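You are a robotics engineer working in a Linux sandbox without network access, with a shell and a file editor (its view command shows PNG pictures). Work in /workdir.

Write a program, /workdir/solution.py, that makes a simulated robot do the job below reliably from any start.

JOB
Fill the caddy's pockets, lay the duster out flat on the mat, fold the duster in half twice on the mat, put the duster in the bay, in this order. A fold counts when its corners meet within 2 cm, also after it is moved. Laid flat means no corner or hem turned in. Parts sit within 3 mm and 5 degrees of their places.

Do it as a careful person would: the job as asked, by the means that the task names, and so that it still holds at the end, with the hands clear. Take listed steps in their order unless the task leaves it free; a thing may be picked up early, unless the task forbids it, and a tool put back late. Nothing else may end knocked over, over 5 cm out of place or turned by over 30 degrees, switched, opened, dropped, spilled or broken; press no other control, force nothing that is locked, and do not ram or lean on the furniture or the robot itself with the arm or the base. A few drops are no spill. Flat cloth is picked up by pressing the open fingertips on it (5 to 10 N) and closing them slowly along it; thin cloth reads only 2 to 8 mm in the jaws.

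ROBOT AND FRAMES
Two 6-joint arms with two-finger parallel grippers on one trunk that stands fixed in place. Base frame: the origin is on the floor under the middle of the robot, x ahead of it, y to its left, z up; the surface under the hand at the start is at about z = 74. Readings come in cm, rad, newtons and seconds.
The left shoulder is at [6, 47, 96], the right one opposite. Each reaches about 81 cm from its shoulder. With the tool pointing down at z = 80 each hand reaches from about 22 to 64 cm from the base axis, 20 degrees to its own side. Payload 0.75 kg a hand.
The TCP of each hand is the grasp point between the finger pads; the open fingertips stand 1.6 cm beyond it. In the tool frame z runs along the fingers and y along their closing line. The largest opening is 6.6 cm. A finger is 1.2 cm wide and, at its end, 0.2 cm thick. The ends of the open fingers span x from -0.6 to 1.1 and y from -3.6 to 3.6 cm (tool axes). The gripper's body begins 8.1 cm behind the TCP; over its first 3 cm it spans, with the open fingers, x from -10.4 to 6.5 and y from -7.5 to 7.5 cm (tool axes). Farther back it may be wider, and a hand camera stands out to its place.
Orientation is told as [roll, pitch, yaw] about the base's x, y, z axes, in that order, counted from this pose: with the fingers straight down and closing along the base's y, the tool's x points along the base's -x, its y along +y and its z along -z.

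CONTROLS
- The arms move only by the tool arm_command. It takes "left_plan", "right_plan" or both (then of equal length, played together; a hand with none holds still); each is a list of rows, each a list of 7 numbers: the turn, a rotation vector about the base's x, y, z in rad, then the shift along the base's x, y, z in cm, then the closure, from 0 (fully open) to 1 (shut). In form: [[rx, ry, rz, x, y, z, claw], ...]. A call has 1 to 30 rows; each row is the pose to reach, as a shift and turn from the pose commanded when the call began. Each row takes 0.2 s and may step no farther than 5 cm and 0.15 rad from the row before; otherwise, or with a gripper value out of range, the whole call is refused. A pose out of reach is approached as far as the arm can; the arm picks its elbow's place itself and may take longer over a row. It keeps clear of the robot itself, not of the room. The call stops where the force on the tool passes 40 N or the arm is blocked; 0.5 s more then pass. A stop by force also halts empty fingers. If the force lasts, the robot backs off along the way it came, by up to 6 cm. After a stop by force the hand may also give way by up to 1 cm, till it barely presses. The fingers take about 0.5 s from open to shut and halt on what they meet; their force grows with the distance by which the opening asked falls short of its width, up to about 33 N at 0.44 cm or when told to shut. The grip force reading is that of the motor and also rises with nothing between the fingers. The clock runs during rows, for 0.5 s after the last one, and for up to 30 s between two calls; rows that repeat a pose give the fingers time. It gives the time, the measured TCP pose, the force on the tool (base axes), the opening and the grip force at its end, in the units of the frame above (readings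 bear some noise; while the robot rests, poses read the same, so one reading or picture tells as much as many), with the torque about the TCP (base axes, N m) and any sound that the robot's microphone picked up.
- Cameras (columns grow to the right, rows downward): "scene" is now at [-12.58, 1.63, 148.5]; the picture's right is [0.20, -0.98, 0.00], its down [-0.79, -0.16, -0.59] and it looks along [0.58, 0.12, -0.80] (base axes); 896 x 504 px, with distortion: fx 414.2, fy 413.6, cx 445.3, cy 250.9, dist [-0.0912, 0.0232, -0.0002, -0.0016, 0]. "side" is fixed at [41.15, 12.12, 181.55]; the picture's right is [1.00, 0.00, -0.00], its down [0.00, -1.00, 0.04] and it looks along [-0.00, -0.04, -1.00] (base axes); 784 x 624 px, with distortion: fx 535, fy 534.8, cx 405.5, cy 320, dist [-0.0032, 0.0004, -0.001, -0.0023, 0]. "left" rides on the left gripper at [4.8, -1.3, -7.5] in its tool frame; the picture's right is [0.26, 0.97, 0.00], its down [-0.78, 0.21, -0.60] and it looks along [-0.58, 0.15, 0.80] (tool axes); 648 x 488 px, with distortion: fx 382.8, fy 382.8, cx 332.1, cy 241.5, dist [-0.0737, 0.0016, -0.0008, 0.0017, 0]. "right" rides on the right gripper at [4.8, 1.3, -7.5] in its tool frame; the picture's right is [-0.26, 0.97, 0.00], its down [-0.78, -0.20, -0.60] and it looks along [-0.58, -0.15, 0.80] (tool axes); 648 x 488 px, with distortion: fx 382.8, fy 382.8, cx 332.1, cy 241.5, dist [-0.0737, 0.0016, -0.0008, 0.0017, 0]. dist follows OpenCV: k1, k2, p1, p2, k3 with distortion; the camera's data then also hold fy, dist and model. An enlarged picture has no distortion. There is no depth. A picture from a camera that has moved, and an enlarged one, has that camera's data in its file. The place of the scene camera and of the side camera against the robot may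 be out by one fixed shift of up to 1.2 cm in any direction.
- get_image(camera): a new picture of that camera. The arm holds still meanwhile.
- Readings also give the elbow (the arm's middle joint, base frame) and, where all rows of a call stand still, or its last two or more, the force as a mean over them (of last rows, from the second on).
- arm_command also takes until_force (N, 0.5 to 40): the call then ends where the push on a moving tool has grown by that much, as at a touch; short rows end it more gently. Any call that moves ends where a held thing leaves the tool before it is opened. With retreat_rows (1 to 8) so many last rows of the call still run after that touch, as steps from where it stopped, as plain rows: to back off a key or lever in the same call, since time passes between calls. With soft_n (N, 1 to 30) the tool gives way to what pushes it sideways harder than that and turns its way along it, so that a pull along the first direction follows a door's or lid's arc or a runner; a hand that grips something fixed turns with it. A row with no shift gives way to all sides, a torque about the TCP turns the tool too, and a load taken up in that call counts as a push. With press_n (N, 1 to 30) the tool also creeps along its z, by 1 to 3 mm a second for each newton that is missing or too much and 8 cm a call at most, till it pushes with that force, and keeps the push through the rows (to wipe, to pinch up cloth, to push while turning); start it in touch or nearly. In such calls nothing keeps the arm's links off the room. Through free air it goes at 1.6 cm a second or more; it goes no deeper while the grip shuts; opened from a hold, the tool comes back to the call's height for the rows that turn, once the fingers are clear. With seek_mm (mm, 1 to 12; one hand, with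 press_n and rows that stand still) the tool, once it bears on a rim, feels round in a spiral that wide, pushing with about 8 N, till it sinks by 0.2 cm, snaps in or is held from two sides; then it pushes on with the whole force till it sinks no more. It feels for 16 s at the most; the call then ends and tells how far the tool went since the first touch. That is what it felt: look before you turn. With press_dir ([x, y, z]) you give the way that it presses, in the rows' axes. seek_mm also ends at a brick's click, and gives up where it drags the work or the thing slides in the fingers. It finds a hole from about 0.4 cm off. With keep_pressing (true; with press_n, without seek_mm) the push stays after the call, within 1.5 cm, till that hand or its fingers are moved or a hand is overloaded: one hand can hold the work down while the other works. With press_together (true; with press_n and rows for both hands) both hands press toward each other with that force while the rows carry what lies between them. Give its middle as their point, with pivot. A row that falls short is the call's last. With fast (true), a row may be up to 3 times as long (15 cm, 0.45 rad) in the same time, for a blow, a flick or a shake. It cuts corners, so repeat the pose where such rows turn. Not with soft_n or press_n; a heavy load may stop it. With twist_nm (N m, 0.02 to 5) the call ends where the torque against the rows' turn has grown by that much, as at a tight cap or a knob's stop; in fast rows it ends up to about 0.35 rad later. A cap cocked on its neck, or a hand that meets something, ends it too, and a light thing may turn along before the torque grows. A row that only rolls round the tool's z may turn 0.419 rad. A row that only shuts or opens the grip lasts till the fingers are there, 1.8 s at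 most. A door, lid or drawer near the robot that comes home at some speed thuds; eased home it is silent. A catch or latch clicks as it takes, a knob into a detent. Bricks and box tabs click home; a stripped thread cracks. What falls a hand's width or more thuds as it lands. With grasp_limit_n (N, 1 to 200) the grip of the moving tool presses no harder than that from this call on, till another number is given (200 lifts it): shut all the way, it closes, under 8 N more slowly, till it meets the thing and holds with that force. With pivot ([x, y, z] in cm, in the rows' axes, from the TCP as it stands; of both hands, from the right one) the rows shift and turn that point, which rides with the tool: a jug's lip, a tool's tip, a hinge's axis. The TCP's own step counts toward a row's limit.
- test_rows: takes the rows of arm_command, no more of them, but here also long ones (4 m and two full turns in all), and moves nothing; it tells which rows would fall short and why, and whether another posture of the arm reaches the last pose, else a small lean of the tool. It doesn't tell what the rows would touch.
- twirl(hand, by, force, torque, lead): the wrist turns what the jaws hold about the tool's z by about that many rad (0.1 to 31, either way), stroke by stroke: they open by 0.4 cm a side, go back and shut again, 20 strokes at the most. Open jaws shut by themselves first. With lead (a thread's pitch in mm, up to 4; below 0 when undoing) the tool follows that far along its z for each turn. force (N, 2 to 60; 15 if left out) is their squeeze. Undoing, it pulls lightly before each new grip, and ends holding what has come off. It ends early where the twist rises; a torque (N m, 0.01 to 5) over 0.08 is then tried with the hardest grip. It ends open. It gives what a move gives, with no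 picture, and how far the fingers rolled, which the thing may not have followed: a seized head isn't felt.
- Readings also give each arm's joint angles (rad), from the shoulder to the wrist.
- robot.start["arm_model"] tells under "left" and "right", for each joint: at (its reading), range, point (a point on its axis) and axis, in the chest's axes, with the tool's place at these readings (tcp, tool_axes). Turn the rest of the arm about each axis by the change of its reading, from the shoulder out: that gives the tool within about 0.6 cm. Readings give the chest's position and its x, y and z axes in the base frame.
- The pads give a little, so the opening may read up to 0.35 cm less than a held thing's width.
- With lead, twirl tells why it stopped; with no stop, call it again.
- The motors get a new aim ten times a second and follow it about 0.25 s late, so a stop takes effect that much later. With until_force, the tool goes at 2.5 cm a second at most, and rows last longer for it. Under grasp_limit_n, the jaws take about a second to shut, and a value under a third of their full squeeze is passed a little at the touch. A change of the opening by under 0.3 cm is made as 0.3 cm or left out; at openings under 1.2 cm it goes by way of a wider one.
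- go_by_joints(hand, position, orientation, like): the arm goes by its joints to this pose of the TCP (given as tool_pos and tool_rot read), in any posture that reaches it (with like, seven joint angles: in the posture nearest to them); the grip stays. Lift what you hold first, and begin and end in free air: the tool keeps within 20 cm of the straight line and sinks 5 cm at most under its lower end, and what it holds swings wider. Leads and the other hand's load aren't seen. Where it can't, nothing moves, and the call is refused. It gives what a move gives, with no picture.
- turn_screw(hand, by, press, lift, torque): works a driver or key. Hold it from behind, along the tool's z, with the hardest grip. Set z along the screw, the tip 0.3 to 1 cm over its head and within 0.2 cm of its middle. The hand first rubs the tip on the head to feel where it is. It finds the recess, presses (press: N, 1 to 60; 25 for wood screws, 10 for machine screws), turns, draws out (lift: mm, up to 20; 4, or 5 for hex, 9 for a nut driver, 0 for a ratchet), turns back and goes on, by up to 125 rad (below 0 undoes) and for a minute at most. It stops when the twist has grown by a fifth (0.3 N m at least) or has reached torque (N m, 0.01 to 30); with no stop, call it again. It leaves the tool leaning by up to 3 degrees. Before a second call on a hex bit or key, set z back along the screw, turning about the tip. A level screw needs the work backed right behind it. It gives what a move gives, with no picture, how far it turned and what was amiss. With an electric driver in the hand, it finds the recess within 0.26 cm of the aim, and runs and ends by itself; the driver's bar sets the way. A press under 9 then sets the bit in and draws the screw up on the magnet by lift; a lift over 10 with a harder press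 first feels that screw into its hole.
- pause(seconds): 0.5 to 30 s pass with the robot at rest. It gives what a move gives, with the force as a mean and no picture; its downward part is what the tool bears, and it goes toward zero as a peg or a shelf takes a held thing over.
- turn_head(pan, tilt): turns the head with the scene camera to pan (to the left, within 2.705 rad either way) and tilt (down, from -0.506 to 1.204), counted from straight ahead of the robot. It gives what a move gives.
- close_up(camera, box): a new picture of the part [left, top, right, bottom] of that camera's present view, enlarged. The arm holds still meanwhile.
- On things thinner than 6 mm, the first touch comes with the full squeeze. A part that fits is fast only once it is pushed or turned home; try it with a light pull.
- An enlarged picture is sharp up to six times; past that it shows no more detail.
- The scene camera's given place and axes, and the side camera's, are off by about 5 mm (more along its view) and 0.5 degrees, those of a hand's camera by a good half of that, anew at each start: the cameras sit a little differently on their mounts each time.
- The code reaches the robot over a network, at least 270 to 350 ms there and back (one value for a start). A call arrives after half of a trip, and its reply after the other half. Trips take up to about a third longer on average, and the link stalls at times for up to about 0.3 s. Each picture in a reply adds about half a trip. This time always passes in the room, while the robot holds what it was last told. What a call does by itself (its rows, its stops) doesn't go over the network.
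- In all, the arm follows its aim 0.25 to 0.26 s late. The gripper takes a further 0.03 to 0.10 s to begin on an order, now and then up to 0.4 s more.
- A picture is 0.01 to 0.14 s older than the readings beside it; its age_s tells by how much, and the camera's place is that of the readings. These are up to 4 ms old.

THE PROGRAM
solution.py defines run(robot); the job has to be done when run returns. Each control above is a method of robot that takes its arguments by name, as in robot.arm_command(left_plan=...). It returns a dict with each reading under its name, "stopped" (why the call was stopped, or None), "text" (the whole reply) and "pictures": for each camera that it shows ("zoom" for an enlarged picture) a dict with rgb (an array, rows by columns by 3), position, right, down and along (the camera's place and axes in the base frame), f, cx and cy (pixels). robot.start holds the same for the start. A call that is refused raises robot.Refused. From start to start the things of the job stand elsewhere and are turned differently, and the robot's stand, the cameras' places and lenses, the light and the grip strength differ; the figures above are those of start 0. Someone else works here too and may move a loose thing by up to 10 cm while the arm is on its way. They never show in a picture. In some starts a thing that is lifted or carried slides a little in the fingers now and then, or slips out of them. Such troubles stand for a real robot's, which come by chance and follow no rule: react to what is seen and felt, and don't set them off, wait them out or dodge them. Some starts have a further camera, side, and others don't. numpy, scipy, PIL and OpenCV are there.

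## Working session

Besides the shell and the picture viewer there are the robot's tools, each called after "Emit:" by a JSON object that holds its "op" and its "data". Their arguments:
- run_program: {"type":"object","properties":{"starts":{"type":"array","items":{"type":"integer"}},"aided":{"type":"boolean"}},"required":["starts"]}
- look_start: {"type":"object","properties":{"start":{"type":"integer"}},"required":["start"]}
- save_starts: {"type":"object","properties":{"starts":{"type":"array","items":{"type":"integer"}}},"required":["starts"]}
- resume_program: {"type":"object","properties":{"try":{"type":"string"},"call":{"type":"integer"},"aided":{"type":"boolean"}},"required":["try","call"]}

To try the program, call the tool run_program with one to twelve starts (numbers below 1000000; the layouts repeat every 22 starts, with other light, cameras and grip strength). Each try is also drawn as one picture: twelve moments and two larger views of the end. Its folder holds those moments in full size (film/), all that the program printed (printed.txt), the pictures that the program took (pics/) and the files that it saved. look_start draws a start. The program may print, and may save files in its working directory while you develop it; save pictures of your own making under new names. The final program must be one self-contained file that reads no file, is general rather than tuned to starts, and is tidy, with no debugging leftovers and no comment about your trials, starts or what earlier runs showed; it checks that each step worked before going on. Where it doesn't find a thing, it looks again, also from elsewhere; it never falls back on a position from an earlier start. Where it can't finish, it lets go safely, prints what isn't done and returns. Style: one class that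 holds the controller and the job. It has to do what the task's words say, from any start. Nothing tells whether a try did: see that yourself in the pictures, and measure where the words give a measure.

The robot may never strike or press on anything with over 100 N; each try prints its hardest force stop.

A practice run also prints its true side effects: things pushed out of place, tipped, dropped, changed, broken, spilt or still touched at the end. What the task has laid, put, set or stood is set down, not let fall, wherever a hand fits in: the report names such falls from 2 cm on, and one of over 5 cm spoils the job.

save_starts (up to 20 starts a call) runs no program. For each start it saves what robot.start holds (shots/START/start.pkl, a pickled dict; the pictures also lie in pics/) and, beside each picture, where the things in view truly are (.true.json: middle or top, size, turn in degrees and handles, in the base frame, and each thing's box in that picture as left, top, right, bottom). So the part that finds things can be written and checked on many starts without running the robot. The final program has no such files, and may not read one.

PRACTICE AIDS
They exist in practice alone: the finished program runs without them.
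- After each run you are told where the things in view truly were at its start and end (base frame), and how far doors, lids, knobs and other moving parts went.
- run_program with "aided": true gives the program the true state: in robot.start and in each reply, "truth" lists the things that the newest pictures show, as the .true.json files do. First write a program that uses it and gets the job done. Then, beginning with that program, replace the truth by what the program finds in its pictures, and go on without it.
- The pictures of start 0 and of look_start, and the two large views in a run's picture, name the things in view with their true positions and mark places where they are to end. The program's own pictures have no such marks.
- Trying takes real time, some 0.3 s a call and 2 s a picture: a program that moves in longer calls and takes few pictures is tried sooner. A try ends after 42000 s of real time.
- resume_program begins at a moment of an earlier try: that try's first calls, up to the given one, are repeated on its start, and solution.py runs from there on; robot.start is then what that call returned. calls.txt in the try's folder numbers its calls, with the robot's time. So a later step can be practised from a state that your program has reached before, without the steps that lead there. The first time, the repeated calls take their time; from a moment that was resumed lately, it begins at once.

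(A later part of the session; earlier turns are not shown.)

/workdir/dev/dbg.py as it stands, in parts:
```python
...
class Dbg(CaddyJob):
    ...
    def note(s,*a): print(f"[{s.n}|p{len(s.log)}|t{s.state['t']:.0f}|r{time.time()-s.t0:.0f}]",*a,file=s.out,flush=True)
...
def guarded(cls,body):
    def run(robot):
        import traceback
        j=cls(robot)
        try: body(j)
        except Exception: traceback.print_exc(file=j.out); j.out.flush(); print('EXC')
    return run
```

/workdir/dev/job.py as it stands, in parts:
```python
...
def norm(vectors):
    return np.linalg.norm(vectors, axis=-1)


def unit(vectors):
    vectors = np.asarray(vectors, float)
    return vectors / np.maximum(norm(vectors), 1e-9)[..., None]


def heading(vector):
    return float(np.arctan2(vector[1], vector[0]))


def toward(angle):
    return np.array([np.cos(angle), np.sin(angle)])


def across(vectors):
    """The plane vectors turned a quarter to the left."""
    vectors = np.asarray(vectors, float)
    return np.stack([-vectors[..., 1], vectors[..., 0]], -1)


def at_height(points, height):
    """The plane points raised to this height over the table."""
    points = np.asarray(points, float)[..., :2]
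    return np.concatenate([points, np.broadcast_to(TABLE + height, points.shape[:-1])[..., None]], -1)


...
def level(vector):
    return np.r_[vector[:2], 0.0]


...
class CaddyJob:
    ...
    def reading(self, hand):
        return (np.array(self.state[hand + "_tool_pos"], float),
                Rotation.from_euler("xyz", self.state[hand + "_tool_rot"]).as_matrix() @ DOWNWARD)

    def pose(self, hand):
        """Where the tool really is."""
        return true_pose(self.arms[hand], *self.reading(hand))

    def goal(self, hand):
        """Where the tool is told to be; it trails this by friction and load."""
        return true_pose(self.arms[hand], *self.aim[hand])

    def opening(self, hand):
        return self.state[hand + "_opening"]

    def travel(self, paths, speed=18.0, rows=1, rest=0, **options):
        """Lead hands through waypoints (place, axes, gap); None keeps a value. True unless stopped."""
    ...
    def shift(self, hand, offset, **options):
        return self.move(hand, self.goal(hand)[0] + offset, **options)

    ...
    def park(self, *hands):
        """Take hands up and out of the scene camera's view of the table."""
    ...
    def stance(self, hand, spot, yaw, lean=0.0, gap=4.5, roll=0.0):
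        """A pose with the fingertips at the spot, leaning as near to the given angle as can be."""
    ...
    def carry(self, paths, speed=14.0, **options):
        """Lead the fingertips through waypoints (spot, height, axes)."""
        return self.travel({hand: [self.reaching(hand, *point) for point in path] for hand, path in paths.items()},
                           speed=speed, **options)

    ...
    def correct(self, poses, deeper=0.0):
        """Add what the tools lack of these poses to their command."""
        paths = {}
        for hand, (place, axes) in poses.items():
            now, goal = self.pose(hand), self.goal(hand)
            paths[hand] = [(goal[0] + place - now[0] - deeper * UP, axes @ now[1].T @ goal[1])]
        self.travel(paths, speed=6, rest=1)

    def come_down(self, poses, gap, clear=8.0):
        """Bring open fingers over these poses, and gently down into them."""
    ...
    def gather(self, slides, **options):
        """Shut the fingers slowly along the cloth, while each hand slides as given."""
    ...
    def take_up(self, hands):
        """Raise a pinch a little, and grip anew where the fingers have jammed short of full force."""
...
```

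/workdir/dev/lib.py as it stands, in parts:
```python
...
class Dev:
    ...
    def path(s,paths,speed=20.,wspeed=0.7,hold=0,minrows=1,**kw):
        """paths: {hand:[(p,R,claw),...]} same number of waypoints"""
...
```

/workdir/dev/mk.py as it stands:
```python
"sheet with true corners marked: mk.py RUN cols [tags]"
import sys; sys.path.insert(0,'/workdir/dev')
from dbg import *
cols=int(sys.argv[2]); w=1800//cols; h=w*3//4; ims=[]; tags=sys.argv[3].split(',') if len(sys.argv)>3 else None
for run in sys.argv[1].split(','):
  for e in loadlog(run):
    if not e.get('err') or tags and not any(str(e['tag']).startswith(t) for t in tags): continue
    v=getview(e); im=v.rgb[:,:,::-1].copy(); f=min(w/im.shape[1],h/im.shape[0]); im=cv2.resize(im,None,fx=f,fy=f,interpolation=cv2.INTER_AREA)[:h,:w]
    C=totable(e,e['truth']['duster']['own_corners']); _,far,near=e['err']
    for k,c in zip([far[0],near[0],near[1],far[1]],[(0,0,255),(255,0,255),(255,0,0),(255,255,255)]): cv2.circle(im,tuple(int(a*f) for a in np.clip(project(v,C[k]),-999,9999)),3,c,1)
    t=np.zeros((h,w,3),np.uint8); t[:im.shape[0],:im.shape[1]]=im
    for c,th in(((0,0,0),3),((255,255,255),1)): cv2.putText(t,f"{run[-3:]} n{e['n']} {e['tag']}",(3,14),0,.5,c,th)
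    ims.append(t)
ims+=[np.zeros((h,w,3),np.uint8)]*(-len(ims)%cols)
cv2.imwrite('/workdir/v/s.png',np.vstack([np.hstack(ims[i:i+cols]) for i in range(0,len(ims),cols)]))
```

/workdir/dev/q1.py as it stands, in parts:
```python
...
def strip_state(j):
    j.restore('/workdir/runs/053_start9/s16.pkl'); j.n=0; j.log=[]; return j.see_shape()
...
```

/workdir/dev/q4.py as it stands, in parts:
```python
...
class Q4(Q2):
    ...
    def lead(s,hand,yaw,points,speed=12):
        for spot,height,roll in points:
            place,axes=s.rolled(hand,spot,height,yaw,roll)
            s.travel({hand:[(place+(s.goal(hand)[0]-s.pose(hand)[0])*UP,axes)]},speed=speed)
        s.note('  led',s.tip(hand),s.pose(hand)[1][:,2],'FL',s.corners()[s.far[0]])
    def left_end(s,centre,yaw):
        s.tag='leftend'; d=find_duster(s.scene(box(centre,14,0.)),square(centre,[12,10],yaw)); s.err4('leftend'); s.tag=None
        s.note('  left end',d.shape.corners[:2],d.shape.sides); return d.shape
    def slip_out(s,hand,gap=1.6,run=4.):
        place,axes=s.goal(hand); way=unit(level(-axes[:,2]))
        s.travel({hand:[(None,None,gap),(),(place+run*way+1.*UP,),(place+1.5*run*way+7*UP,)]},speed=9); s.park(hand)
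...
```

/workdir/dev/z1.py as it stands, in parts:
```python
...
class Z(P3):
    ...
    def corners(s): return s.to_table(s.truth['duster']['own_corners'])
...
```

```bash
cd /workdir; for r in runs/052*; do echo == $r; grep -h "ERR" $r/log.txt | cut -c1-170; done
```

```text
== runs/052_start0
[465|p60|t1073|r4187] ERR fold1 [-0.6  -0.09  0.  ] [-0.9   0.01  0.  ] top 1.9
[486|p63|t1118|r4389] ERR fold2 max 2.1 top 2.7 | inL [-0.01 -0.5  -0.1 ] | inR [-0.4   0.21 -0.2 ] | outR [ 1.08 -1.32 -0.2 ]
[502|p66|t1152|r4498] ERR tidy max 2.1 top 3.1 | inL [ 0.21  0.9  -0.2 ] | inR [-0.18  1.4  -0.3 ] | outR [ 1.3  -0.12 -0.3 ]
[645|p76|t1526|r6508] ERR fold1 [-1.09  0.42 -0.1 ] [-2.04 -2.87  0.4 ] top 2.5
== runs/052_start1
[472|p57|t1070|r4221] ERR fold1 [-0.9  -0.41  0.  ] [-0.69 -0.91  0.  ] top 2.0
[493|p60|t1120|r4444] ERR fold2 max 2.6 top 2.8 | inL [-1.4   0.49  0.3 ] | inR [-1.6  -0.01  0.  ] | outR [-0.88 -2.01  0.1 ]
[508|p63|t1152|r4564] ERR tidy max 2.5 top 2.9 | inL [-1.11  1.79  0.3 ] | inR [-1.21  1.39 -0.1 ] | outR [-0.6 -0.6  0. ]
== runs/052_start10
[304|p45|t683|r2204] ERR fold1 [-1.1  0.  -0.1] [-0.9 -0.5  0.1] top 1.9
[328|p48|t749|r2594] ERR fold2 max 2.4 top 2.8 | inL [-1.9  0.6 -0.5] | inR [-1.1  0.1 -0.5] | outR [-0.5 -1.4 -0.4]
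[344|p51|t782|r2709] ERR tidy max 3.2 top 3.2 | inL [-2.9  1.3 -0.5] | inR [-2.2  1.1 -0.6] | outR [-1.5 -0.4 -0.5]
[363|p54|t826|r2890] ERR bay max 4.2 top 3.5 | inL [-3.5  2.2  0.4] | inR [-2.6  2.3  0.3] | outR [-2.2  1.4  0.2]
[383|p57|t879|r3199] ERR back max 4.7 top 2.5 | inL [-3.2  3.4  0.2] | inR [-1.7  3.   0. ] | outR [-1.7  2.4  0. ]
[399|p60|t912|r3326] ERR tidy max 5.5 top 2.4 | inL [-3.1  4.6  0.1] | inR [-1.6  4.4 -0.1] | outR [-1.5  4.2 -0.1]
== runs/052_start13
[420|p52|t932|r3667] ERR fold1 [-0.31  1.6  -1.9 ] [ 0.1 -0.2 -1.2] top 2.0
[435|p53|t972|r3826] ERR still strip [ 0.19  1.4  -1.7 ] [ 0.2 -0.3 -1. ] top 5.3
[646|p65|t1446|r6147] ERR fold1 [-1.2   0.19 -0.4 ] [-0.19 -1.3  -2.5 ] top 2.7
[667|p68|t1490|r6513] ERR fold2 max 8.1 top 3.1 | inL [-0.4 -0.4  0. ] | inR [-2.8   0.38  0.  ] | outR [-6.27 -5.14  0.  ]
== runs/052_start14
[366|p52|t836|r3069] ERR fold1 [-3.4  3.3 -1.6] [-0.7  1.4 -1. ] top 1.9
[442|p57|t1002|r3807] ERR fold1 [-5.2  2.   0.6] [-1.5  2.3  0. ] top 2.3
[714|p73|t1612|r6602] ERR fold1 [-1.   0.9  1. ] [-1.9 -0.   0. ] top 1.8
== runs/052_start16
[318|p52|t733|r2433] ERR fold1 [-1.2  -0.02 -0.1 ] [-1.1   0.18  0.  ] top 2.8
[333|p53|t774|r2611] ERR still strip [-2.32  0.96  0.8 ] [-1.97 -1.64  0.  ] top 3.7
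[401|p58|t929|r3383] ERR fold1 [ 0.2  0.  -0.2] [-0.49 -0.41 -1.  ] top 2.1
[423|p61|t975|r3587] ERR fold2 max 1.4 top 2.5 | inL [-0.1  0.2 -0.1] | inR [-1.2   0.08 -0.8 ] | outR [-0.29 -0.61 -1.1 ]
[440|p64|t1010|r3726] ERR tidy max 2.2 top 2.7 | inL [ 1.67  1.33 -0.2 ] | inR [ 1.07  1.52 -0.5 ] | outR [ 1.58  1.03 -1.1 ]
[622|p76|t1419|r5657] ERR fold1 [-3.85  2.43 -0.8 ] [-2.93 -3.76  0.  ] top 3.8
[696|p81|t1590|r6657] ERR fold1 [-0.58 -1.11 -0.6 ] [-0.68 -0.91  0.  ] top 2.4
[717|p84|t1640|r6919] ERR fold2 max 5.4 top 3.4 | inL [-1.71  0.57 -0.9 ] | inR [-0.59 -0.51 -0.9 ] | outR [-4.76 -2.29 -0.9 ]
== runs/052_start3
[615|p68|t1426|r5446] ERR fold1 [-0.3  0.1 -0.2] [-1.4  -0.41 -0.2 ] top 2.6
[639|p71|t1522|r6012] ERR fold2 max 3.1 top 3.4 | inL [-0.6  0.6 -0.2] | inR [-1.    0.19 -0.3 ] | outR [-1.88 -2.21 -0.3 ]
[653|p74|t1554|r6149] ERR tidy max 3.4 top 3.1 | inL [-0.51  0.8  -0.2 ] | inR [-1.    0.49 -0.3 ] | outR [-2.18 -2.22 -0.3 ]
== runs/052_start5
[216|p49|t470|r1216] ERR fold1 [-0.7  0.4 -0.1] [-1.4  -0.49  0.  ] top 2.1
[238|p52|t522|r1422] ERR fold2 max 3.4 top 2.7 | inL [ 0.1  0.5 -0.8] | inR [-2.41 -1.59 -1.3 ] | outR [ 0.99 -1.4  -1.3 ]
[254|p55|t556|r1525] ERR tidy max 3.4 top 2.8 | inL [ 0.1  0.7 -0.8] | inR [-2.61 -1.29 -1.2 ] | outR [ 0.79 -1.3  -1.2 ]
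[274|p58|t600|r1682] ERR bay max 2.0 top 3.1 | inL [ 0.2  0.4 -0.3] | inR [-1.   0.6 -0.8] | outR [ 0.7 -0.5 -0.9]
== runs/052_start6
[267|p45|t583|r1700] ERR fold1 [-0.   0.5 -1.5] [-1.1 -0.   0. ] top 1.9
[284|p46|t633|r1967] ERR still strip [ 0.3  0.3 -1.6] [-0.7 -0.4 -0.1] top 3.8
[350|p51|t783|r2673] ERR fold1 [-0.7  0.7 -0.2] [-1.5  0.1 -0.2] top 2.0
[366|p52|t831|r2863] ERR still strip [-0.1  1.1 -0.4] [-1.9  -1.81 -0.4 ] top 4.6
[472|p59|t1067|r3927] ERR fold1 [-0.4 -1.1  0. ] [-2.4  -1.71 -1.6 ] top 2.8
[524|p63|t1180|r4490] ERR fold1 [-0.9  0.9  0. ] [-0.3 -0.  -1.1] top 3.5
[539|p64|t1225|r4700] ERR still strip [-0.8  0.8  0. ] [-0.2  0.1 -1. ] top 3.8
[606|p69|t1383|r5480] ERR fold1 [-1.3 -0.  -0.1] [ 0.  -0.3 -0.9] top 3.2
[621|p70|t1426|r5697] ERR still strip [-2.2   1.19 -0.2 ] [-0.3 -1.2 -0.8] top 5.6
[672|p74|t1548|r6436] ERR fold1 [-0.8 -0.8 -0.1] [-2.2  -0.71 -0.7 ] top 1.9
[688|p75|t1586|r6634] ERR still strip [-1.9   1.29  0.  ] [-1.79 -2.7  -0.7 ] top 4.9
== runs/052_start7
== runs/052_start8
[373|p50|t867|r3194] ERR fold1 [-0.   0.3 -0.9] [-0.6   0.09 -0.9 ] top 1.9
[396|p53|t921|r3476] ERR fold2 max 1.7 top 2.4 | inL [ 0.2  0.1 -0.9] | inR [-0.5   0.29 -0.9 ] | outR [ 0.71 -0.89 -1.2 ]
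[413|p56|t957|r3595] ERR tidy max 1.7 top 2.3 | inL [ 0.3  0.4 -0.8] | inR [-0.41  0.5  -0.8 ] | outR [ 1.   -0.39 -1.2 ]
[432|p59|t997|r3743] ERR bay max 2.5 top 3.7 | inL [-0.22  2.   -0.8 ] | inR [-0.73  2.29 -0.8 ] | outR [ 0.39  1.2  -1.2 ]
== runs/052_start9
[242|p44|t502|r1407] ERR fold1 [-1.9  -0.19  0.  ] [-1.5  -0.19  0.  ] top 2.0
[257|p45|t541|r1544] ERR still strip [-1.7  -0.59  0.  ] [-2.   -0.29  0.  ] top 4.1
[383|p53|t821|r2953] ERR fold1 [-0.2 -0.1 -1.7] [-0.5  0.2  0.1] top 2.1
[404|p56|t864|r3190] ERR fold2 max 2.5 top 3.8 | inL [-1.9   0.81 -1.4 ] | inR [-1.6   0.41 -1.5 ] | outR [-1.6   0.21 -1.6 ]
[422|p59|t901|r3349] ERR tidy max 2.9 top 3.5 | inL [-1.79  1.91 -1.1 ] | inR [-1.69  1.81 -1.5 ] | outR [-1.69  1.71 -1.6 ]
[577|p69|t1253|r5059] ERR fold1 [-1.2  0.8 -1.1] [-0.5  0.5 -0.9] top 1.9
[598|p72|t1306|r5306] ERR fold2 max 4.3 top 2.7 | inL [ 2.6   0.69 -0.4 ] | inR [ 2.8  -0.01 -1.1 ] | outR [ 4.   -0.51 -1.6 ]
[615|p75|t1339|r5397] ERR tidy max 4.1 top 2.8 | inL [ 2.2   1.39 -0.9 ] | inR [ 2.4   0.89 -1.5 ] | outR [ 3.6   0.19 -2.  ]
[633|p78|t1374|r5532] ERR bay max 3.7 top 2.9 | inL [ 1.81  2.29 -1.1 ] | inR [ 2.01  1.79 -1.6 ] | outR [ 2.9   0.89 -2.2 ]
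[652|p81|t1412|r5745] ERR back max 4.6 top 3.2 | inL [ 3.91  2.29 -0.7 ] | inR [ 3.91  2.09 -1.1 ] | outR [ 3.61  1.99 -1.7 ]
[666|p84|t1440|r5852] ERR tidy max 4.3 top 3.1 | inL [ 3.31  2.69 -0.8 ] | inR [ 3.21  2.59 -1.2 ] | outR [ 3.01  2.39 -1.8 ]
[774|p92|t1671|r7064] ERR fold1 [-1.1 -0.1  0. ] [-0.9 -1.  -1.3] top 2.2
[790|p93|t1717|r7309] ERR still strip [-1.89  2.71  0.  ] [-1.01 -2.3  -1.6 ] top 4.7
```

```bash
cd /workdir; grep -h "up r\|up l" runs/053*/log.txt runs/054*/log.txt runs/055*/log.txt | cut -c1-120; cat > dev/q5.py <<'EOF'
from q4 import *
class Q5(Q4):
    def clasp2(s,hand,spot,yaw,bite=2.9,gap=3.8,press=.25,lag=.55):
        v=across(toward(yaw)); pose=s.stance(hand,at_height(spot+(bite-gap/2)*v,.15),yaw,roll=.05,gap=gap)
        s.come_down({hand:pose},gap,5.); s.correct({hand:pose},press); s.note('  pressed',s.tip(hand),s.state[hand+'_wrist_force'])
        s.travel({hand:[(s.goal(hand)[0]+level(lag*v),)]},speed=4)
        s.gather({hand:level(gap/2*v)}); s.note('  shut',s.tip(hand),s.state[hand+'_wrist_force']); s.take_up([hand])
    def rel(s,h):
        C=s.corners(); s.note('   rel tip: lower',C[s.near[1]]-s.tip(h),'upper',C[s.far[1]]-s.tip(h))
    def flip2(s,h,sh,left_y,deep=7.4,top=11.3,low=2.3,roll=1.0,short=4.):
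        u=toward(sh.yaw); v=across(u)
        s.clasp2(h,sh.corners[3]-deep*u,sh.yaw); s.pic('clasped',sh.centre-7*v); s.rel(h)
        d=max(sh.corners[0][1]-left_y,0); a=s.tip(h)[:2]-d*v
        s.lead(h,sh.yaw,[(a+.7*d*v,1.5,0.),(a,1.5,0.)])
        e=s.left_end(sh.centre+(7-d)*v,sh.yaw); s.rel(h); b=e.corners[0]-deep*u-short*v; m=(a+b)/2
        P=[(a+p*(b-a),top*np.sqrt(1-(2*p-1)**2),-r*roll) for p,r in((.08,0.),(.25,.1),(.5,.3),(.75,.7),(.92,1.))]
        s.lead(h,sh.yaw,P[:3]); s.pic('mid',m,10.); s.rel(h); s.lead(h,sh.yaw,P[3:]+[(b,low,-roll)],10); s.pic('down',m+5*v); s.rel(h)
        s.slip_out(h); s.pic('free',m+7*v)
    def slide(s,h,spot,by,force=3,tag=''):
        C0=s.corners(); pose=s.stance(h,at_height(spot,.6),heading(spot-s.arms[h].shoulder[:2]),gap=0.)
        s.travel({h:[(np.r_[s.goal(h)[0][:2],max(s.goal(h)[0][2],pose[0][2]+5)],),(pose[0]+5*UP,pose[1],0.),(pose[0]+1.*UP,)]},rest=1); s.correct({h:pose},-.4)
        t0=s.tip(h); g=s.goal(h)[0]
        s.travel({h:[(g,)]*4+[(g+level(by)*k,) for k in np.linspace(.2,1,5)]+[(g+level(by),)]},press_n=force,press_dir=[0,0,-1])
        t1=s.tip(h); F=s.state[h+'_wrist_force']; s.aim[h]=s.reading(h); s.shift(h,5*UP,speed=12)
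        s.pic('slid '+tag,C0.mean(0)[:2]-[5,5]); D=s.corners()-C0
        s.note('  SLIDE',tag,by,'tip',t1-t0,t1[2]-74,F,'\n      L1',D[s.near[0]],'L2',D[s.far[0]],'L3',D[s.far[1]],'L4',D[s.near[1]])
def main(j):
    sh=strip_state(j); h=R_; j.flip2(h,sh,-5.5)
    for k in range(3):
        C=j.corners()[:,:2]; top=C[j.near[1]]; err=(C[j.near[0]]+C[j.far[0]])/2-top
        if norm(err)<1.: err=np.array([0,1.5])
        j.slide(h,top-[2.2,2.2],err+.4*unit(err),force=(3,3,6)[k],tag=str(k))
    j.park(h); j.pic('end',j.corners().mean(0)[:2]-[7,7])
EOF
cat > solution.py <<'EOF'
import sys; sys.path.insert(0,'/workdir/dev')
from q5 import *
run=guarded(Q5,main)
EOF
```

```text
[6|p1|t482|r59]   up l [41.28  7.67 74.97] o=0.23 g=31.3 r [ 41.44 -17.55  75.13] o=0.21 g=32.2
[25|p4|t538|r352]   up r [30.45 -3.86 75.01] o=0.21 g=32.1
[31|p4|t550|r430]   up r [37.15 -3.47 75.51] o=0.29 g=31.7
[60|p16|t604|r672]   up r [ 37.17 -14.2   75.37] o=0.21 g=31.6
[6|p1|t481|r70]   up l [41.58  7.46 75.01] o=0.23 g=31.7 r [ 41.58 -17.71  75.12] o=0.21 g=31.9
[23|p2|t530|r331]   up r [31.99 -4.59 74.94] o=0.36 g=31.7
[29|p2|t542|r374]   up r [37.79 -4.57 75.36] o=0.32 g=31.5
[46|p6|t574|r475]   up r [ 38.25 -17.37  75.46] o=0.23 g=31.9
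[61|p11|t597|r540]   up r [ 37.14 -19.01  75.42] o=0.15 g=32.2
[7|p1|t489|r81]   up l [41.31  7.76 74.97] o=0.23 g=31.6 r [ 41.57 -17.54  75.34] o=0.21 g=32.6
[23|p2|t529|r281]   up r [30.68 -4.14 74.69] o=0.29 g=31.5
[30|p3|t547|r359]   up r [36.93 -4.43 75.58] o=0.29 g=32.0
[37|p4|t560|r415]   up r [40.39 -4.78 75.46] o=0.36 g=32.2
[54|p9|t589|r557]   up r [ 39.82 -13.33  77.39] o=0.21 g=31.7
```

Emit:
{"op": "resume_program", "data": {"try": "053_start9", "call": 243, "aided": true}}

```text
start 9: the program ran to its end; ended at 577 s after 40 calls; force stops 0; side effects: none; picture: runs/060_start9/film.png
truly, at the start (base frame, cm): lens cleaner bottle middle [56.5, -36.7, 78.8], turned 165.0 degrees; pocket line tester middle [27.2, -33.4, 77.4], turned 69.0 degrees; pocket torch middle [35.5, -31.1, 77.8], turned 45.0 degrees; fuse case middle [42.3, -34.2, 75.8], turned 6.0 degrees; spare lock relay middle [41.6, -25.8, 75.9], turned 62.0 degrees; spare push switch middle [48.1, -28.5, 75.8], turned -164.0 degrees; small screw pot middle [50.2, -36.2, 76.0], turned -158.0 degrees; duster middle [39.4, 13.9, 75.5], its own corners [[44.1, 20.2, 74.1], [40.2, 14.9, 74.1], [29.0, 5.1, 74.1], [29.5, 14.5, 74.1]], 28% lying open; mat top [39.6, -6.0, 74.0], turned -90.0 degrees; bay top [45.6, -52.5, 74.4], turned -90.0 degrees; service caddy middle [38.8, -52.5, 75.2], turned -90.0 degrees; leaflet middle [74.3, -35.7, 87.3], turned -87.0 degrees
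truly, at the end (base frame, cm): lens cleaner bottle middle [32.6, -45.7, 79.2], turned 164.0 degrees; pocket line tester middle [32.7, -52.5, 77.8], turned 89.0 degrees; pocket torch middle [32.6, -59.4, 78.2], turned 43.0 degrees; fuse case middle [26.0, -45.1, 76.2], turned -90.0 degrees; spare lock relay middle [26.0, -50.4, 76.3], turned 90.0 degrees; spare push switch middle [26.1, -54.9, 76.2], turned 46.0 degrees; small screw pot middle [26.0, -59.9, 76.4], turned 171.0 degrees; duster middle [37.6, -12.6, 74.8], its own corners [[45.4, -7.4, 74.1], [44.2, -7.3, 74.8], [42.2, -4.4, 75.6], [46.2, -7.9, 74.1]], 27% lying open; mat top [39.6, -6.0, 74.0], turned -90.0 degrees; bay top [45.7, -52.5, 74.4], turned -90.0 degrees; service caddy middle [38.8, -52.5, 75.2], turned -90.0 degrees
```

```bash
cd /workdir; cat runs/060*/log.txt; python3 dev/mk.py 060 4
```

```text
[1|p1|t506|r1] LOOK 0.51 at [-2.4   2.59] [15.05 29.79 15.01 29.38] -3 [0.49 1.22 0.42 0.1 ] 1.12 0.03 true 0.51 top 1.8 [29.1, 0.4, 29.2, 0.9, 28.9, 29.4]
[4|p1|t514|r10]   at r e=[ 0.04  0.08 -0.14] lean=-1 F=2.1
[5|p1|t516|r13]   pressed [ 36.68 -16.85  73.97] [-2.3, -2.2, 1.8]
[7|p1|t519|r28]   shut [ 37.2  -14.48  74.05] [-3.0, -4.6, 4.7]
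[8|p1|t520|r35]   up r [ 36.7  -14.82  75.62] o=0.23 g=32.0
[9|p2|t520|r38] ERR clasped max 28.0 top 4.7 | inL [-0.7  0.  -0.1] | inR [ -2.09 -27.29   3.6 ] | outR [ -2.6  -27.49   4.5 ]
[9|p2|t520|r38]    rel tip: lower [ 6.13 -2.2   2.18] upper [ 5.63 -2.39  3.08]
[11|p2|t524|r54]   led [ 35.2  -31.74  75.9 ] [-0.01 -0.02 -1.  ] FL [40.68 -5.31 74.1 ]
[12|p3|t524|r57] ERR leftend max 28.1 top 5.4 | inL [-0.8  0.3  0. ] | inR [  0.71 -26.9    4.7 ] | outR [ -0.19 -27.3    5.3 ]
[12|p3|t524|r57]   left end [[40.71 -4.8 ]
 [26.39 -6.12]] [14.38 16.61 15.22 18.81]
[12|p3|t524|r57]    rel tip: lower [ 6.19 -0.47  2.9 ] upper [ 5.28 -0.87  3.5 ]
[15|p3|t529|r78]   led [ 33.98 -20.42  86.  ] [-0.02 -0.31 -0.95] FL [40.78 -5.71 74.1 ]
[16|p4|t529|r81] ERR mid max 17.5 top 15.1 | inL [-0.8  0.4  0. ] | inR [ -2.24 -10.09  12.3 ] | outR [-2.13 -9.99 14.  ]
[16|p4|t529|r81]    rel tip: lower [4.56 4.63 0.4 ] upper [4.66 4.72 2.1 ]
[19|p4|t534|r102]   led [32.79 -8.99 76.12] [-0.03 -0.59 -0.81] FL [40.78 -5.71 74.1 ]
[20|p5|t534|r105] ERR down max 5.1 top 4.8 | inL [-0.8  0.4  0. ] | inR [-2.8   0.21  1.4 ] | outR [-4.29  2.01  1.9 ]
[20|p5|t534|r105]    rel tip: lower [ 5.19  3.49 -0.62] upper [ 3.69  5.3  -0.12]
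[23|p6|t546|r133] ERR free max 5.5 top 5.1 | inL [-0.8  0.4  0. ] | inR [-2.7   0.31  0.6 ] | outR [-4.69  2.42  1.6 ]
[28|p7|t556|r158] ERR slid 0 max 5.5 top 4.5 | inL [-0.7  0.4  0. ] | inR [-2.1   0.41  0.7 ] | outR [-4.29  3.01  1.6 ]
[28|p7|t556|r158]   SLIDE 0 [ 2.7  -0.13] tip [ 2.41  0.4  -0.59] 0.2512872746381447 [-4.2, -5.5, 5.0] 
      L1 [ 2.6  -0.71  0.  ] L2 [ 2.5  -0.71  0.  ] L3 [ 2.9  -0.11  0.  ] L4 [ 3.1  -0.61  0.1 ]
[33|p8|t564|r180] ERR slid 1 max 5.5 top 4.5 | inL [-0.7  0.5  0. ] | inR [-2.    0.51  0.7 ] | outR [-4.19  3.31  1.5 ]
[33|p8|t564|r180]   SLIDE 1 [ 2.15 -0.25] tip [ 1.5   0.14 -0.72] 0.3042929698141137 [-4.6, -4.8, 4.1] 
      L1 [ 1.6  -0.61  0.  ] L2 [ 1.6  -0.71  0.  ] L3 [ 1.7  -0.41 -0.1 ] L4 [ 1.7  -0.61  0.  ]
[38|p9|t572|r198] ERR slid 2 max 5.5 top 4.5 | inL [-0.8  0.5  0. ] | inR [-2.    0.61  0.7 ] | outR [-3.99  3.51  1.5 ]
[38|p9|t572|r198]   SLIDE 2 [ 2.04 -0.32] tip [ 1.29  0.29 -0.94] 0.30312310229331274 [-5.1, -3.1, 6.7] 
      L1 [ 1.3 -0.8  0. ] L2 [ 1.4 -0.8  0. ] L3 [ 1.6  -0.61  0.  ] L4 [ 1.4 -0.7  0. ]
[40|p10|t576|r202] ERR end max 5.5 top 4.5 | inL [-0.8  0.5  0. ] | inR [-2.    0.61  0.7 ] | outR [-3.99  3.51  1.5 ]
```

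View /workdir/v/s.png

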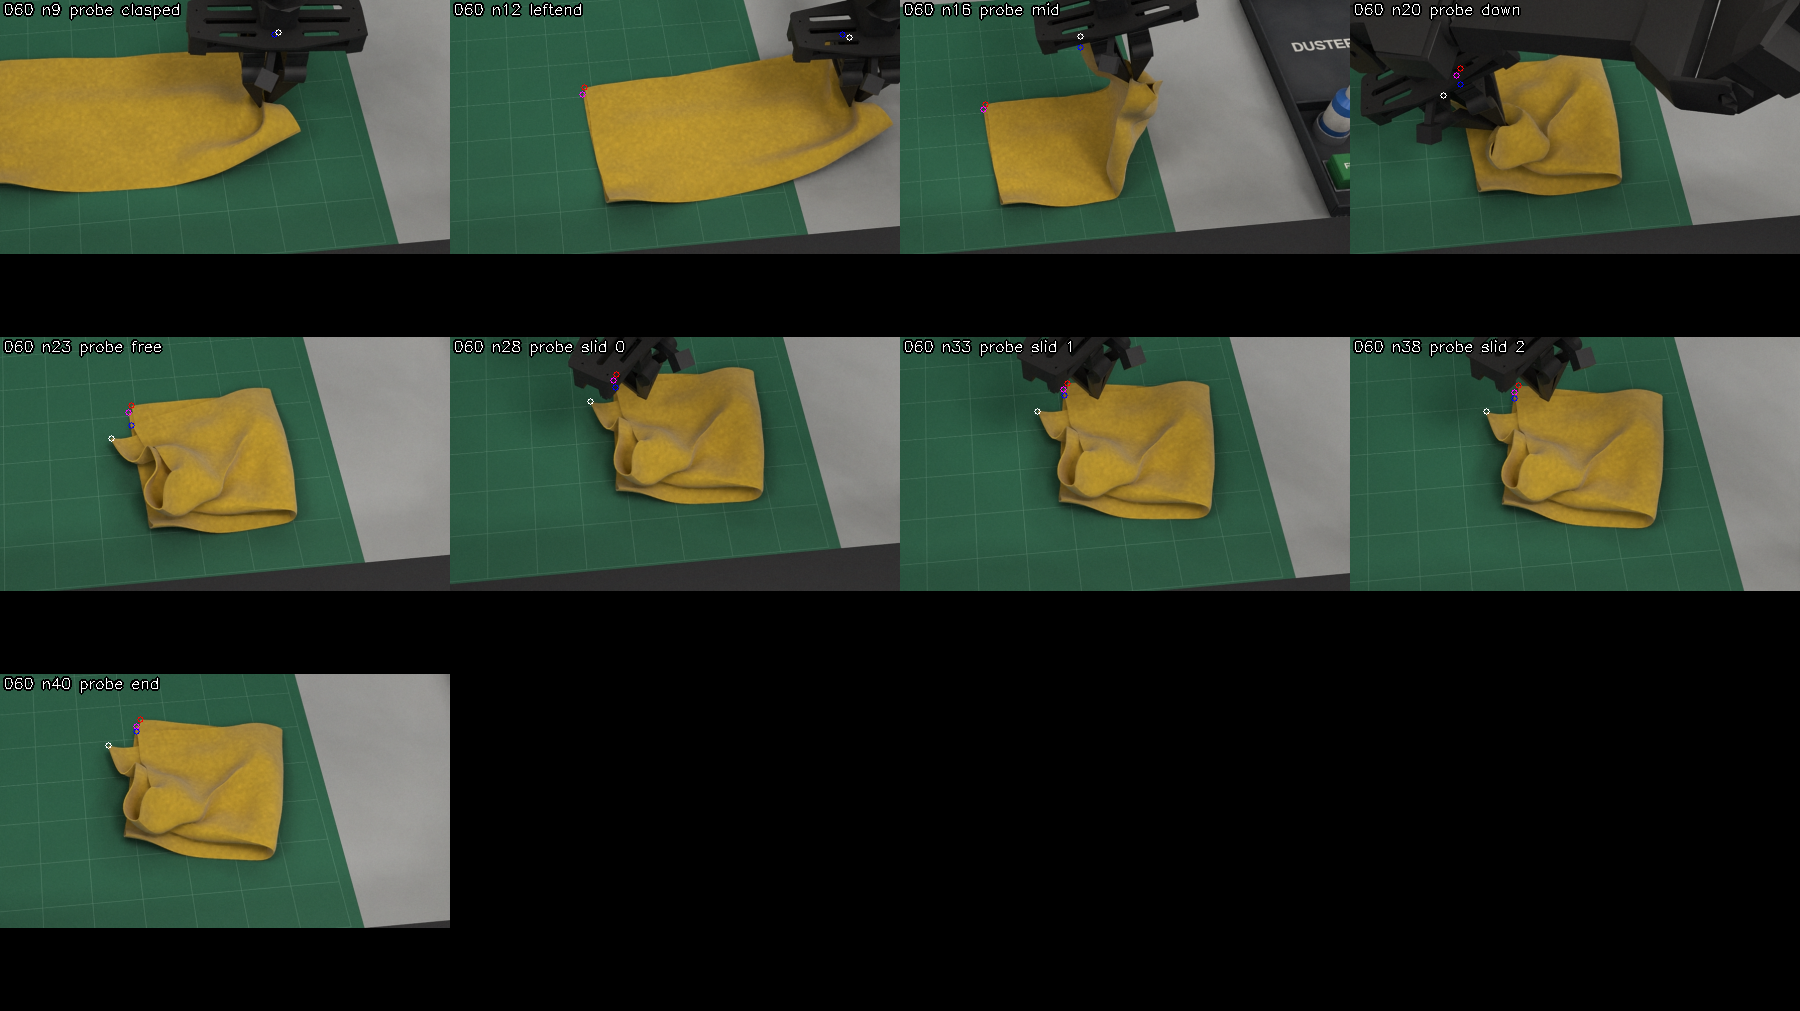

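```bash
cd /workdir; python3 dev/mk.py 053 3 low
```

```text
(no output)
```

View /workdir/v/s.png

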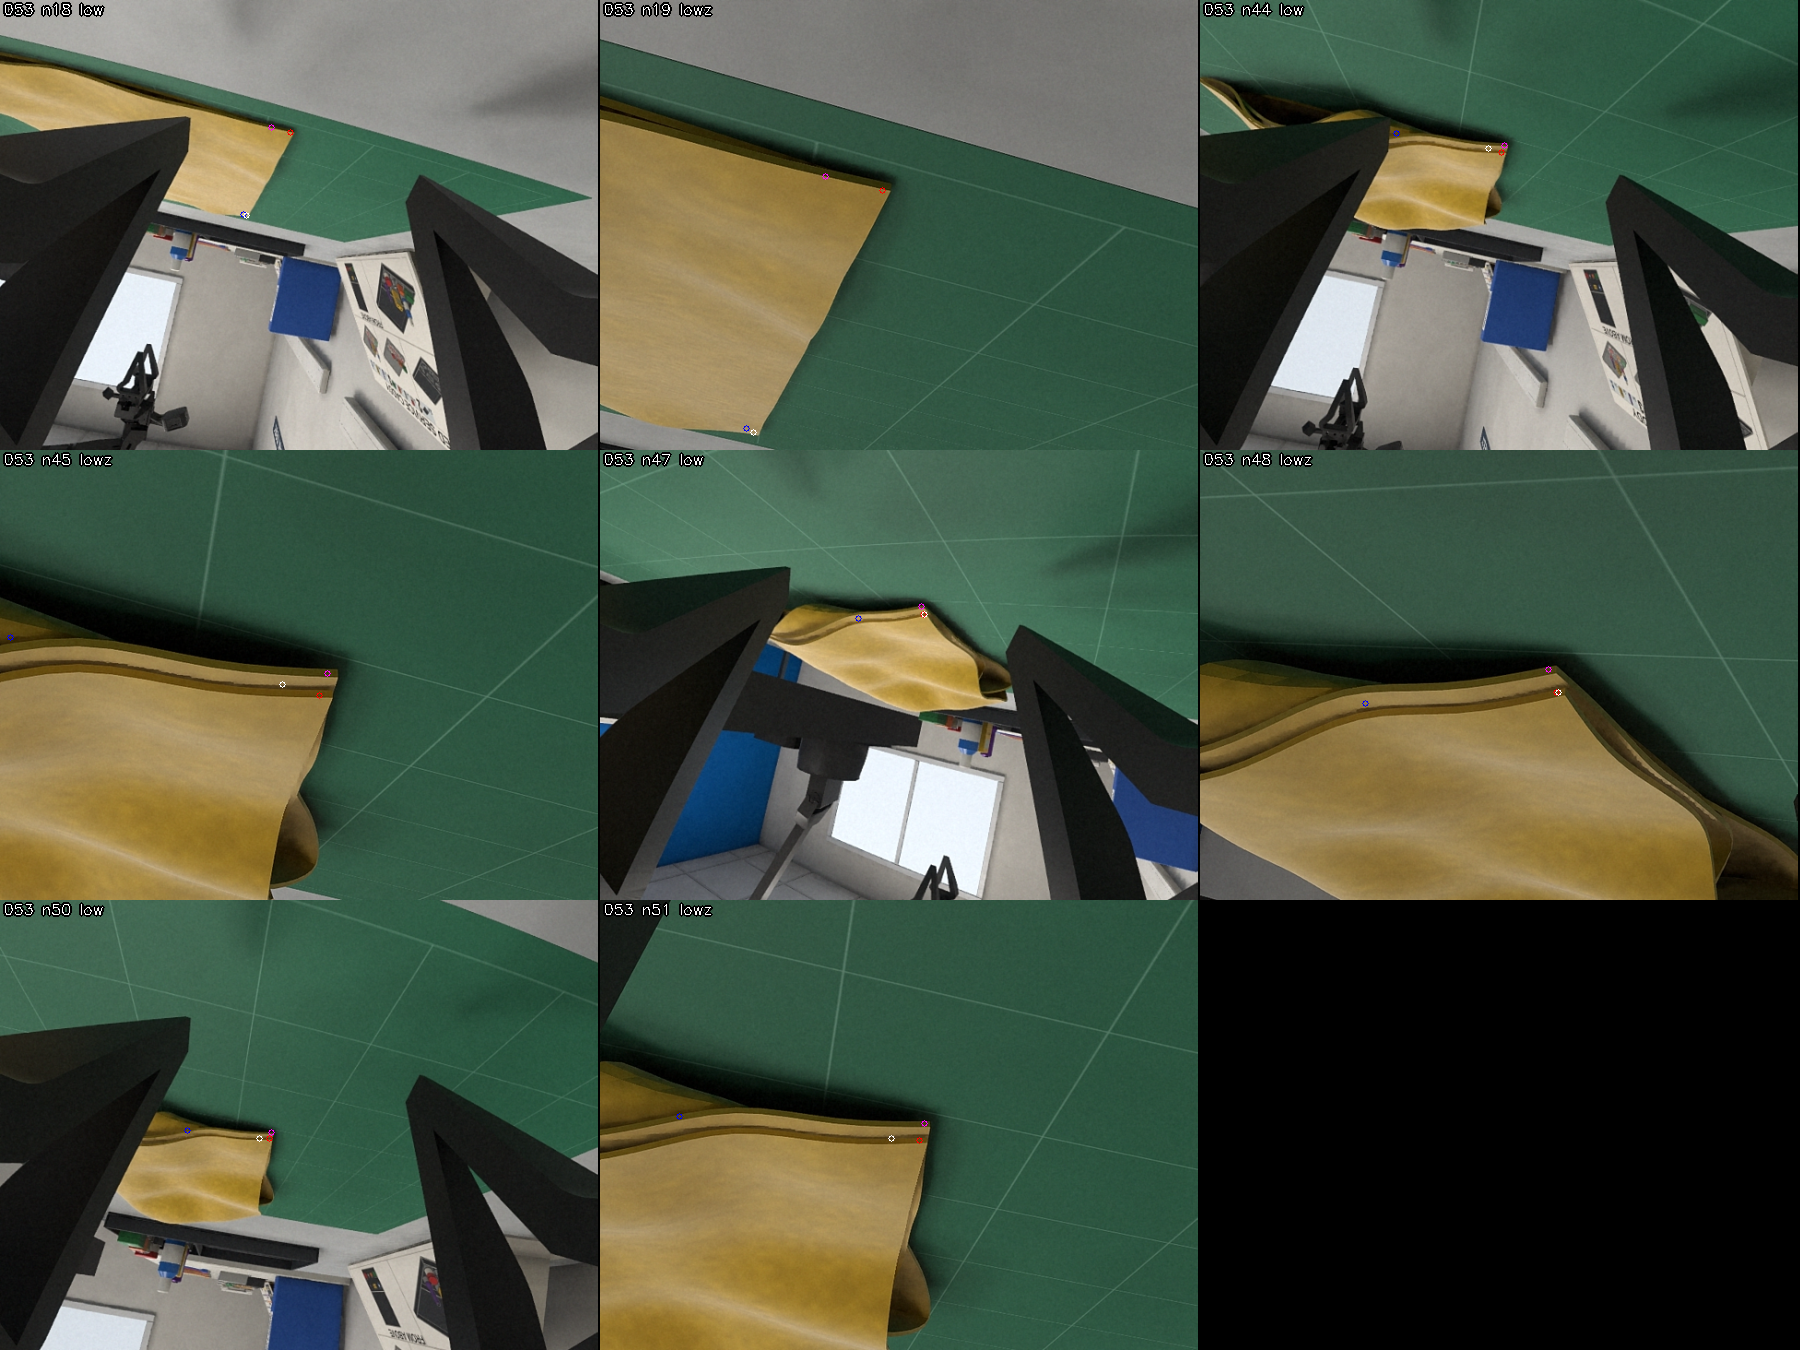

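```bash
cd /workdir; cat > dev/q6.py <<'EOF'
from q5 import *
class Q6(Q5):
    def spans(s):
        C=s.corners(); return np.array([norm(C[s.far[0]]-C[s.far[1]]),norm(C[s.near[0]]-C[s.near[1]])])
    def squeeze(s,h,gap,to,force,step=.65):
        g=s.goal(h)[0]; s.travel({h:[(g,None,gap)]*4+[(g,None,w) for w in np.r_[np.arange(gap-step,to,-step),to]]},press_n=force,press_dir=[0,0,-1])
    def widen(s,h,gap,force):
        g=s.goal(h)[0]; s.travel({h:[(g,None,w) for w in np.linspace(s.gap[h],gap,6)]},press_n=force,press_dir=[0,0,-1])
    def look(s,h,tag,c):
        s.pic(tag,c); s.note('   spans upper/lower',s.spans(),'o',s.opening(h),'F',s.state[h+'_wrist_force'],'z %.2f'%(s.tip(h)[2]-74))
def main(j):
    sh=strip_state(j); h=R_; c=sh.corners.mean(0); j.note(j.spans())
    pose=j.stance(h,at_height(c,.3),sh.yaw,gap=6.5); j.come_down({h:pose},6.5)
    for force in (3,9,16):
        j.squeeze(h,6.5,2.5,force); j.look(h,f'f{force}',c); j.widen(h,6.5,force); j.look(h,'back',c)
        j.aim[h]=j.reading(h); j.shift(h,1.5*UP); j.correct({h:pose},-.6); j.correct({h:pose})
    j.gather({h:0.},press_n=12,press_dir=[0,0,-1]); j.look(h,'shut',c); j.take_up([h]); j.look(h,'up',c)
    j.carry({h:[(c,20.,pose[1])]},speed=10,rest=3); j.pic('hang',c,18.)
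EOF
cat > solution.py <<'EOF'
import sys; sys.path.insert(0,'/workdir/dev')
from q6 import *
run=guarded(Q6,main)
EOF
```

```text
(no output)
```

Emit:
{"op": "resume_program", "data": {"try": "053_start9", "call": 243, "aided": true}}

```text
start 9: the program ran to its end; ended at 570 s after 33 calls; force stops 0; side effects: sk cloth is still touched; picture: runs/061_start9/film.png
truly, at the start (base frame, cm): lens cleaner bottle middle [56.5, -36.7, 78.8], turned 165.0 degrees; pocket line tester middle [27.2, -33.4, 77.4], turned 69.0 degrees; pocket torch middle [35.5, -31.1, 77.8], turned 45.0 degrees; fuse case middle [42.3, -34.2, 75.8], turned 6.0 degrees; spare lock relay middle [41.6, -25.8, 75.9], turned 62.0 degrees; spare push switch middle [48.1, -28.5, 75.8], turned -164.0 degrees; small screw pot middle [50.2, -36.2, 76.0], turned -158.0 degrees; duster middle [39.4, 13.9, 75.5], its own corners [[44.1, 20.2, 74.1], [40.2, 14.9, 74.1], [29.0, 5.1, 74.1], [29.5, 14.5, 74.1]], 28% lying open; mat top [39.6, -6.0, 74.0], turned -90.0 degrees; bay top [45.6, -52.5, 74.4], turned -90.0 degrees; service caddy middle [38.8, -52.5, 75.2], turned -90.0 degrees; leaflet middle [74.3, -35.7, 87.3], turned -87.0 degrees
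truly, at the end (base frame, cm): lens cleaner bottle middle [32.6, -45.7, 79.2], turned 164.0 degrees; pocket line tester middle [32.7, -52.5, 77.8], turned 89.0 degrees; pocket torch middle [32.6, -59.4, 78.2], turned 43.0 degrees; fuse case middle [26.0, -45.1, 76.2], turned -90.0 degrees; spare lock relay middle [26.0, -50.4, 76.3], turned 90.0 degrees; spare push switch middle [26.1, -54.9, 76.2], turned 46.0 degrees; small screw pot middle [26.0, -59.9, 76.4], turned 171.0 degrees; duster middle [37.3, -3.5, 87.5], its own corners [[44.3, -2.8, 82.6], [42.5, -5.6, 78.4], [43.5, -7.0, 80.2], [43.7, -1.5, 82.9]], 9% lying open; mat top [39.6, -6.0, 74.0], turned -90.0 degrees; bay top [45.7, -52.5, 74.4], turned -90.0 degrees
```

```bash
cd /workdir; cat runs/061*/log.txt; python3 dev/mk.py 061 3
```

```text
[1|p1|t506|r2] LOOK 0.51 at [-2.4   2.59] [15.05 29.79 15.01 29.38] -3 [0.49 1.22 0.42 0.1 ] 1.12 0.03 true 0.51 top 1.8 [29.1, 0.4, 29.2, 0.9, 28.9, 29.4]
[1|p1|t506|r2] [29.22 29.11]
[4|p1|t515|r13]   at r e=[-0.11  0.09 -0.07] lean=-1 F=1.7
[6|p2|t518|r29] ERR f3 max 28.3 top 4.3 | inL [-0.7 -0.3 -0.1] | inR [ -0.5 -28.3  -0.1] | outR [ -0.2 -28.1   0. ]
[6|p2|t518|r29]    spans upper/lower [28.1 28. ] o 2.46 F [0.0, 0.8, 2.3] z -0.03
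[8|p3|t530|r86] ERR back max 29.7 top 2.0 | inL [-0.7 -0.2 -0.1] | inR [  0.2 -29.7  -0.1] | outR [  0.5 -29.5   0. ]
[8|p3|t530|r86]    spans upper/lower [29.51 29.52] o 6.51 F [-2.0, -1.9, 5.3] z -0.00
[13|p4|t538|r117] ERR f9 max 29.3 top 3.4 | inL [-0.7  0.2  0. ] | inR [ -0.6 -29.1   0. ] | outR [ -0.3 -28.8   0.1]
[13|p4|t538|r117]    spans upper/lower [28.8 29.3] o 2.46 F [-0.8, -1.5, 11.2] z -0.01
[15|p5|t541|r129] ERR back max 29.5 top 2.6 | inL [-0.7  0.2  0. ] | inR [ -1.  -29.3   0. ] | outR [ -0.8 -29.1   0.1]
[15|p5|t541|r129]    spans upper/lower [29.11 29.5 ] o 6.45 F [1.3, 2.1, 9.1] z 0.08
[20|p6|t549|r169] ERR f16 max 29.4 top 1.8 | inL [-0.7  0.2  0. ] | inR [ -1.  -29.2   0. ] | outR [ -0.8 -29.    0.1]
[20|p6|t549|r169]    spans upper/lower [29.01 29.4 ] o 2.37 F [-2.1, -2.9, 15.6] z -0.03
[22|p7|t552|r183] ERR back max 29.4 top 1.7 | inL [-0.7  0.3  0. ] | inR [ -1.3 -29.1   0. ] | outR [ -1.1 -28.9   0.1]
[22|p7|t552|r183]    spans upper/lower [28.92 29.4 ] o 6.49 F [0.8, 2.9, 16.6] z 0.13
[26|p7|t560|r224]    STOPPED stopped in row 12 (right hand): the held thing left the tool; the commanded pose is now the measured one
[28|p8|t562|r237] ERR shut max 25.2 top 4.7 | inL [-0.5  0.2  0. ] | inR [ -1.49 -24.99   0.  ] | outR [ -1.29 -24.7    0.1 ]
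[28|p8|t562|r237]    spans upper/lower [24.73 25.22] o 1.2 F [-1.7, -1.8, 1.6] z -0.03
[30|p8|t566|r263]   up r [37.41 -3.67 75.52] o=0.32 g=32.2
[31|p9|t566|r267] ERR up max 24.3 top 4.3 | inL [-0.2  0.3 -0.1] | inR [ -0.08 -24.    -0.1 ] | outR [  0.72 -22.5    0.  ]
[31|p9|t566|r267]    spans upper/lower [22.51 24.3 ] o 0.32 F [1.0, 0.2, -2.0] z 1.52
[33|p10|t570|r288] ERR hang max 6.2 top 21.7 | inL [ 0.7 -1.3 -0.3] | inR [-0.91 -4.1  -4.5 ] | outR [ 0.08 -5.5  -2.7 ]
```

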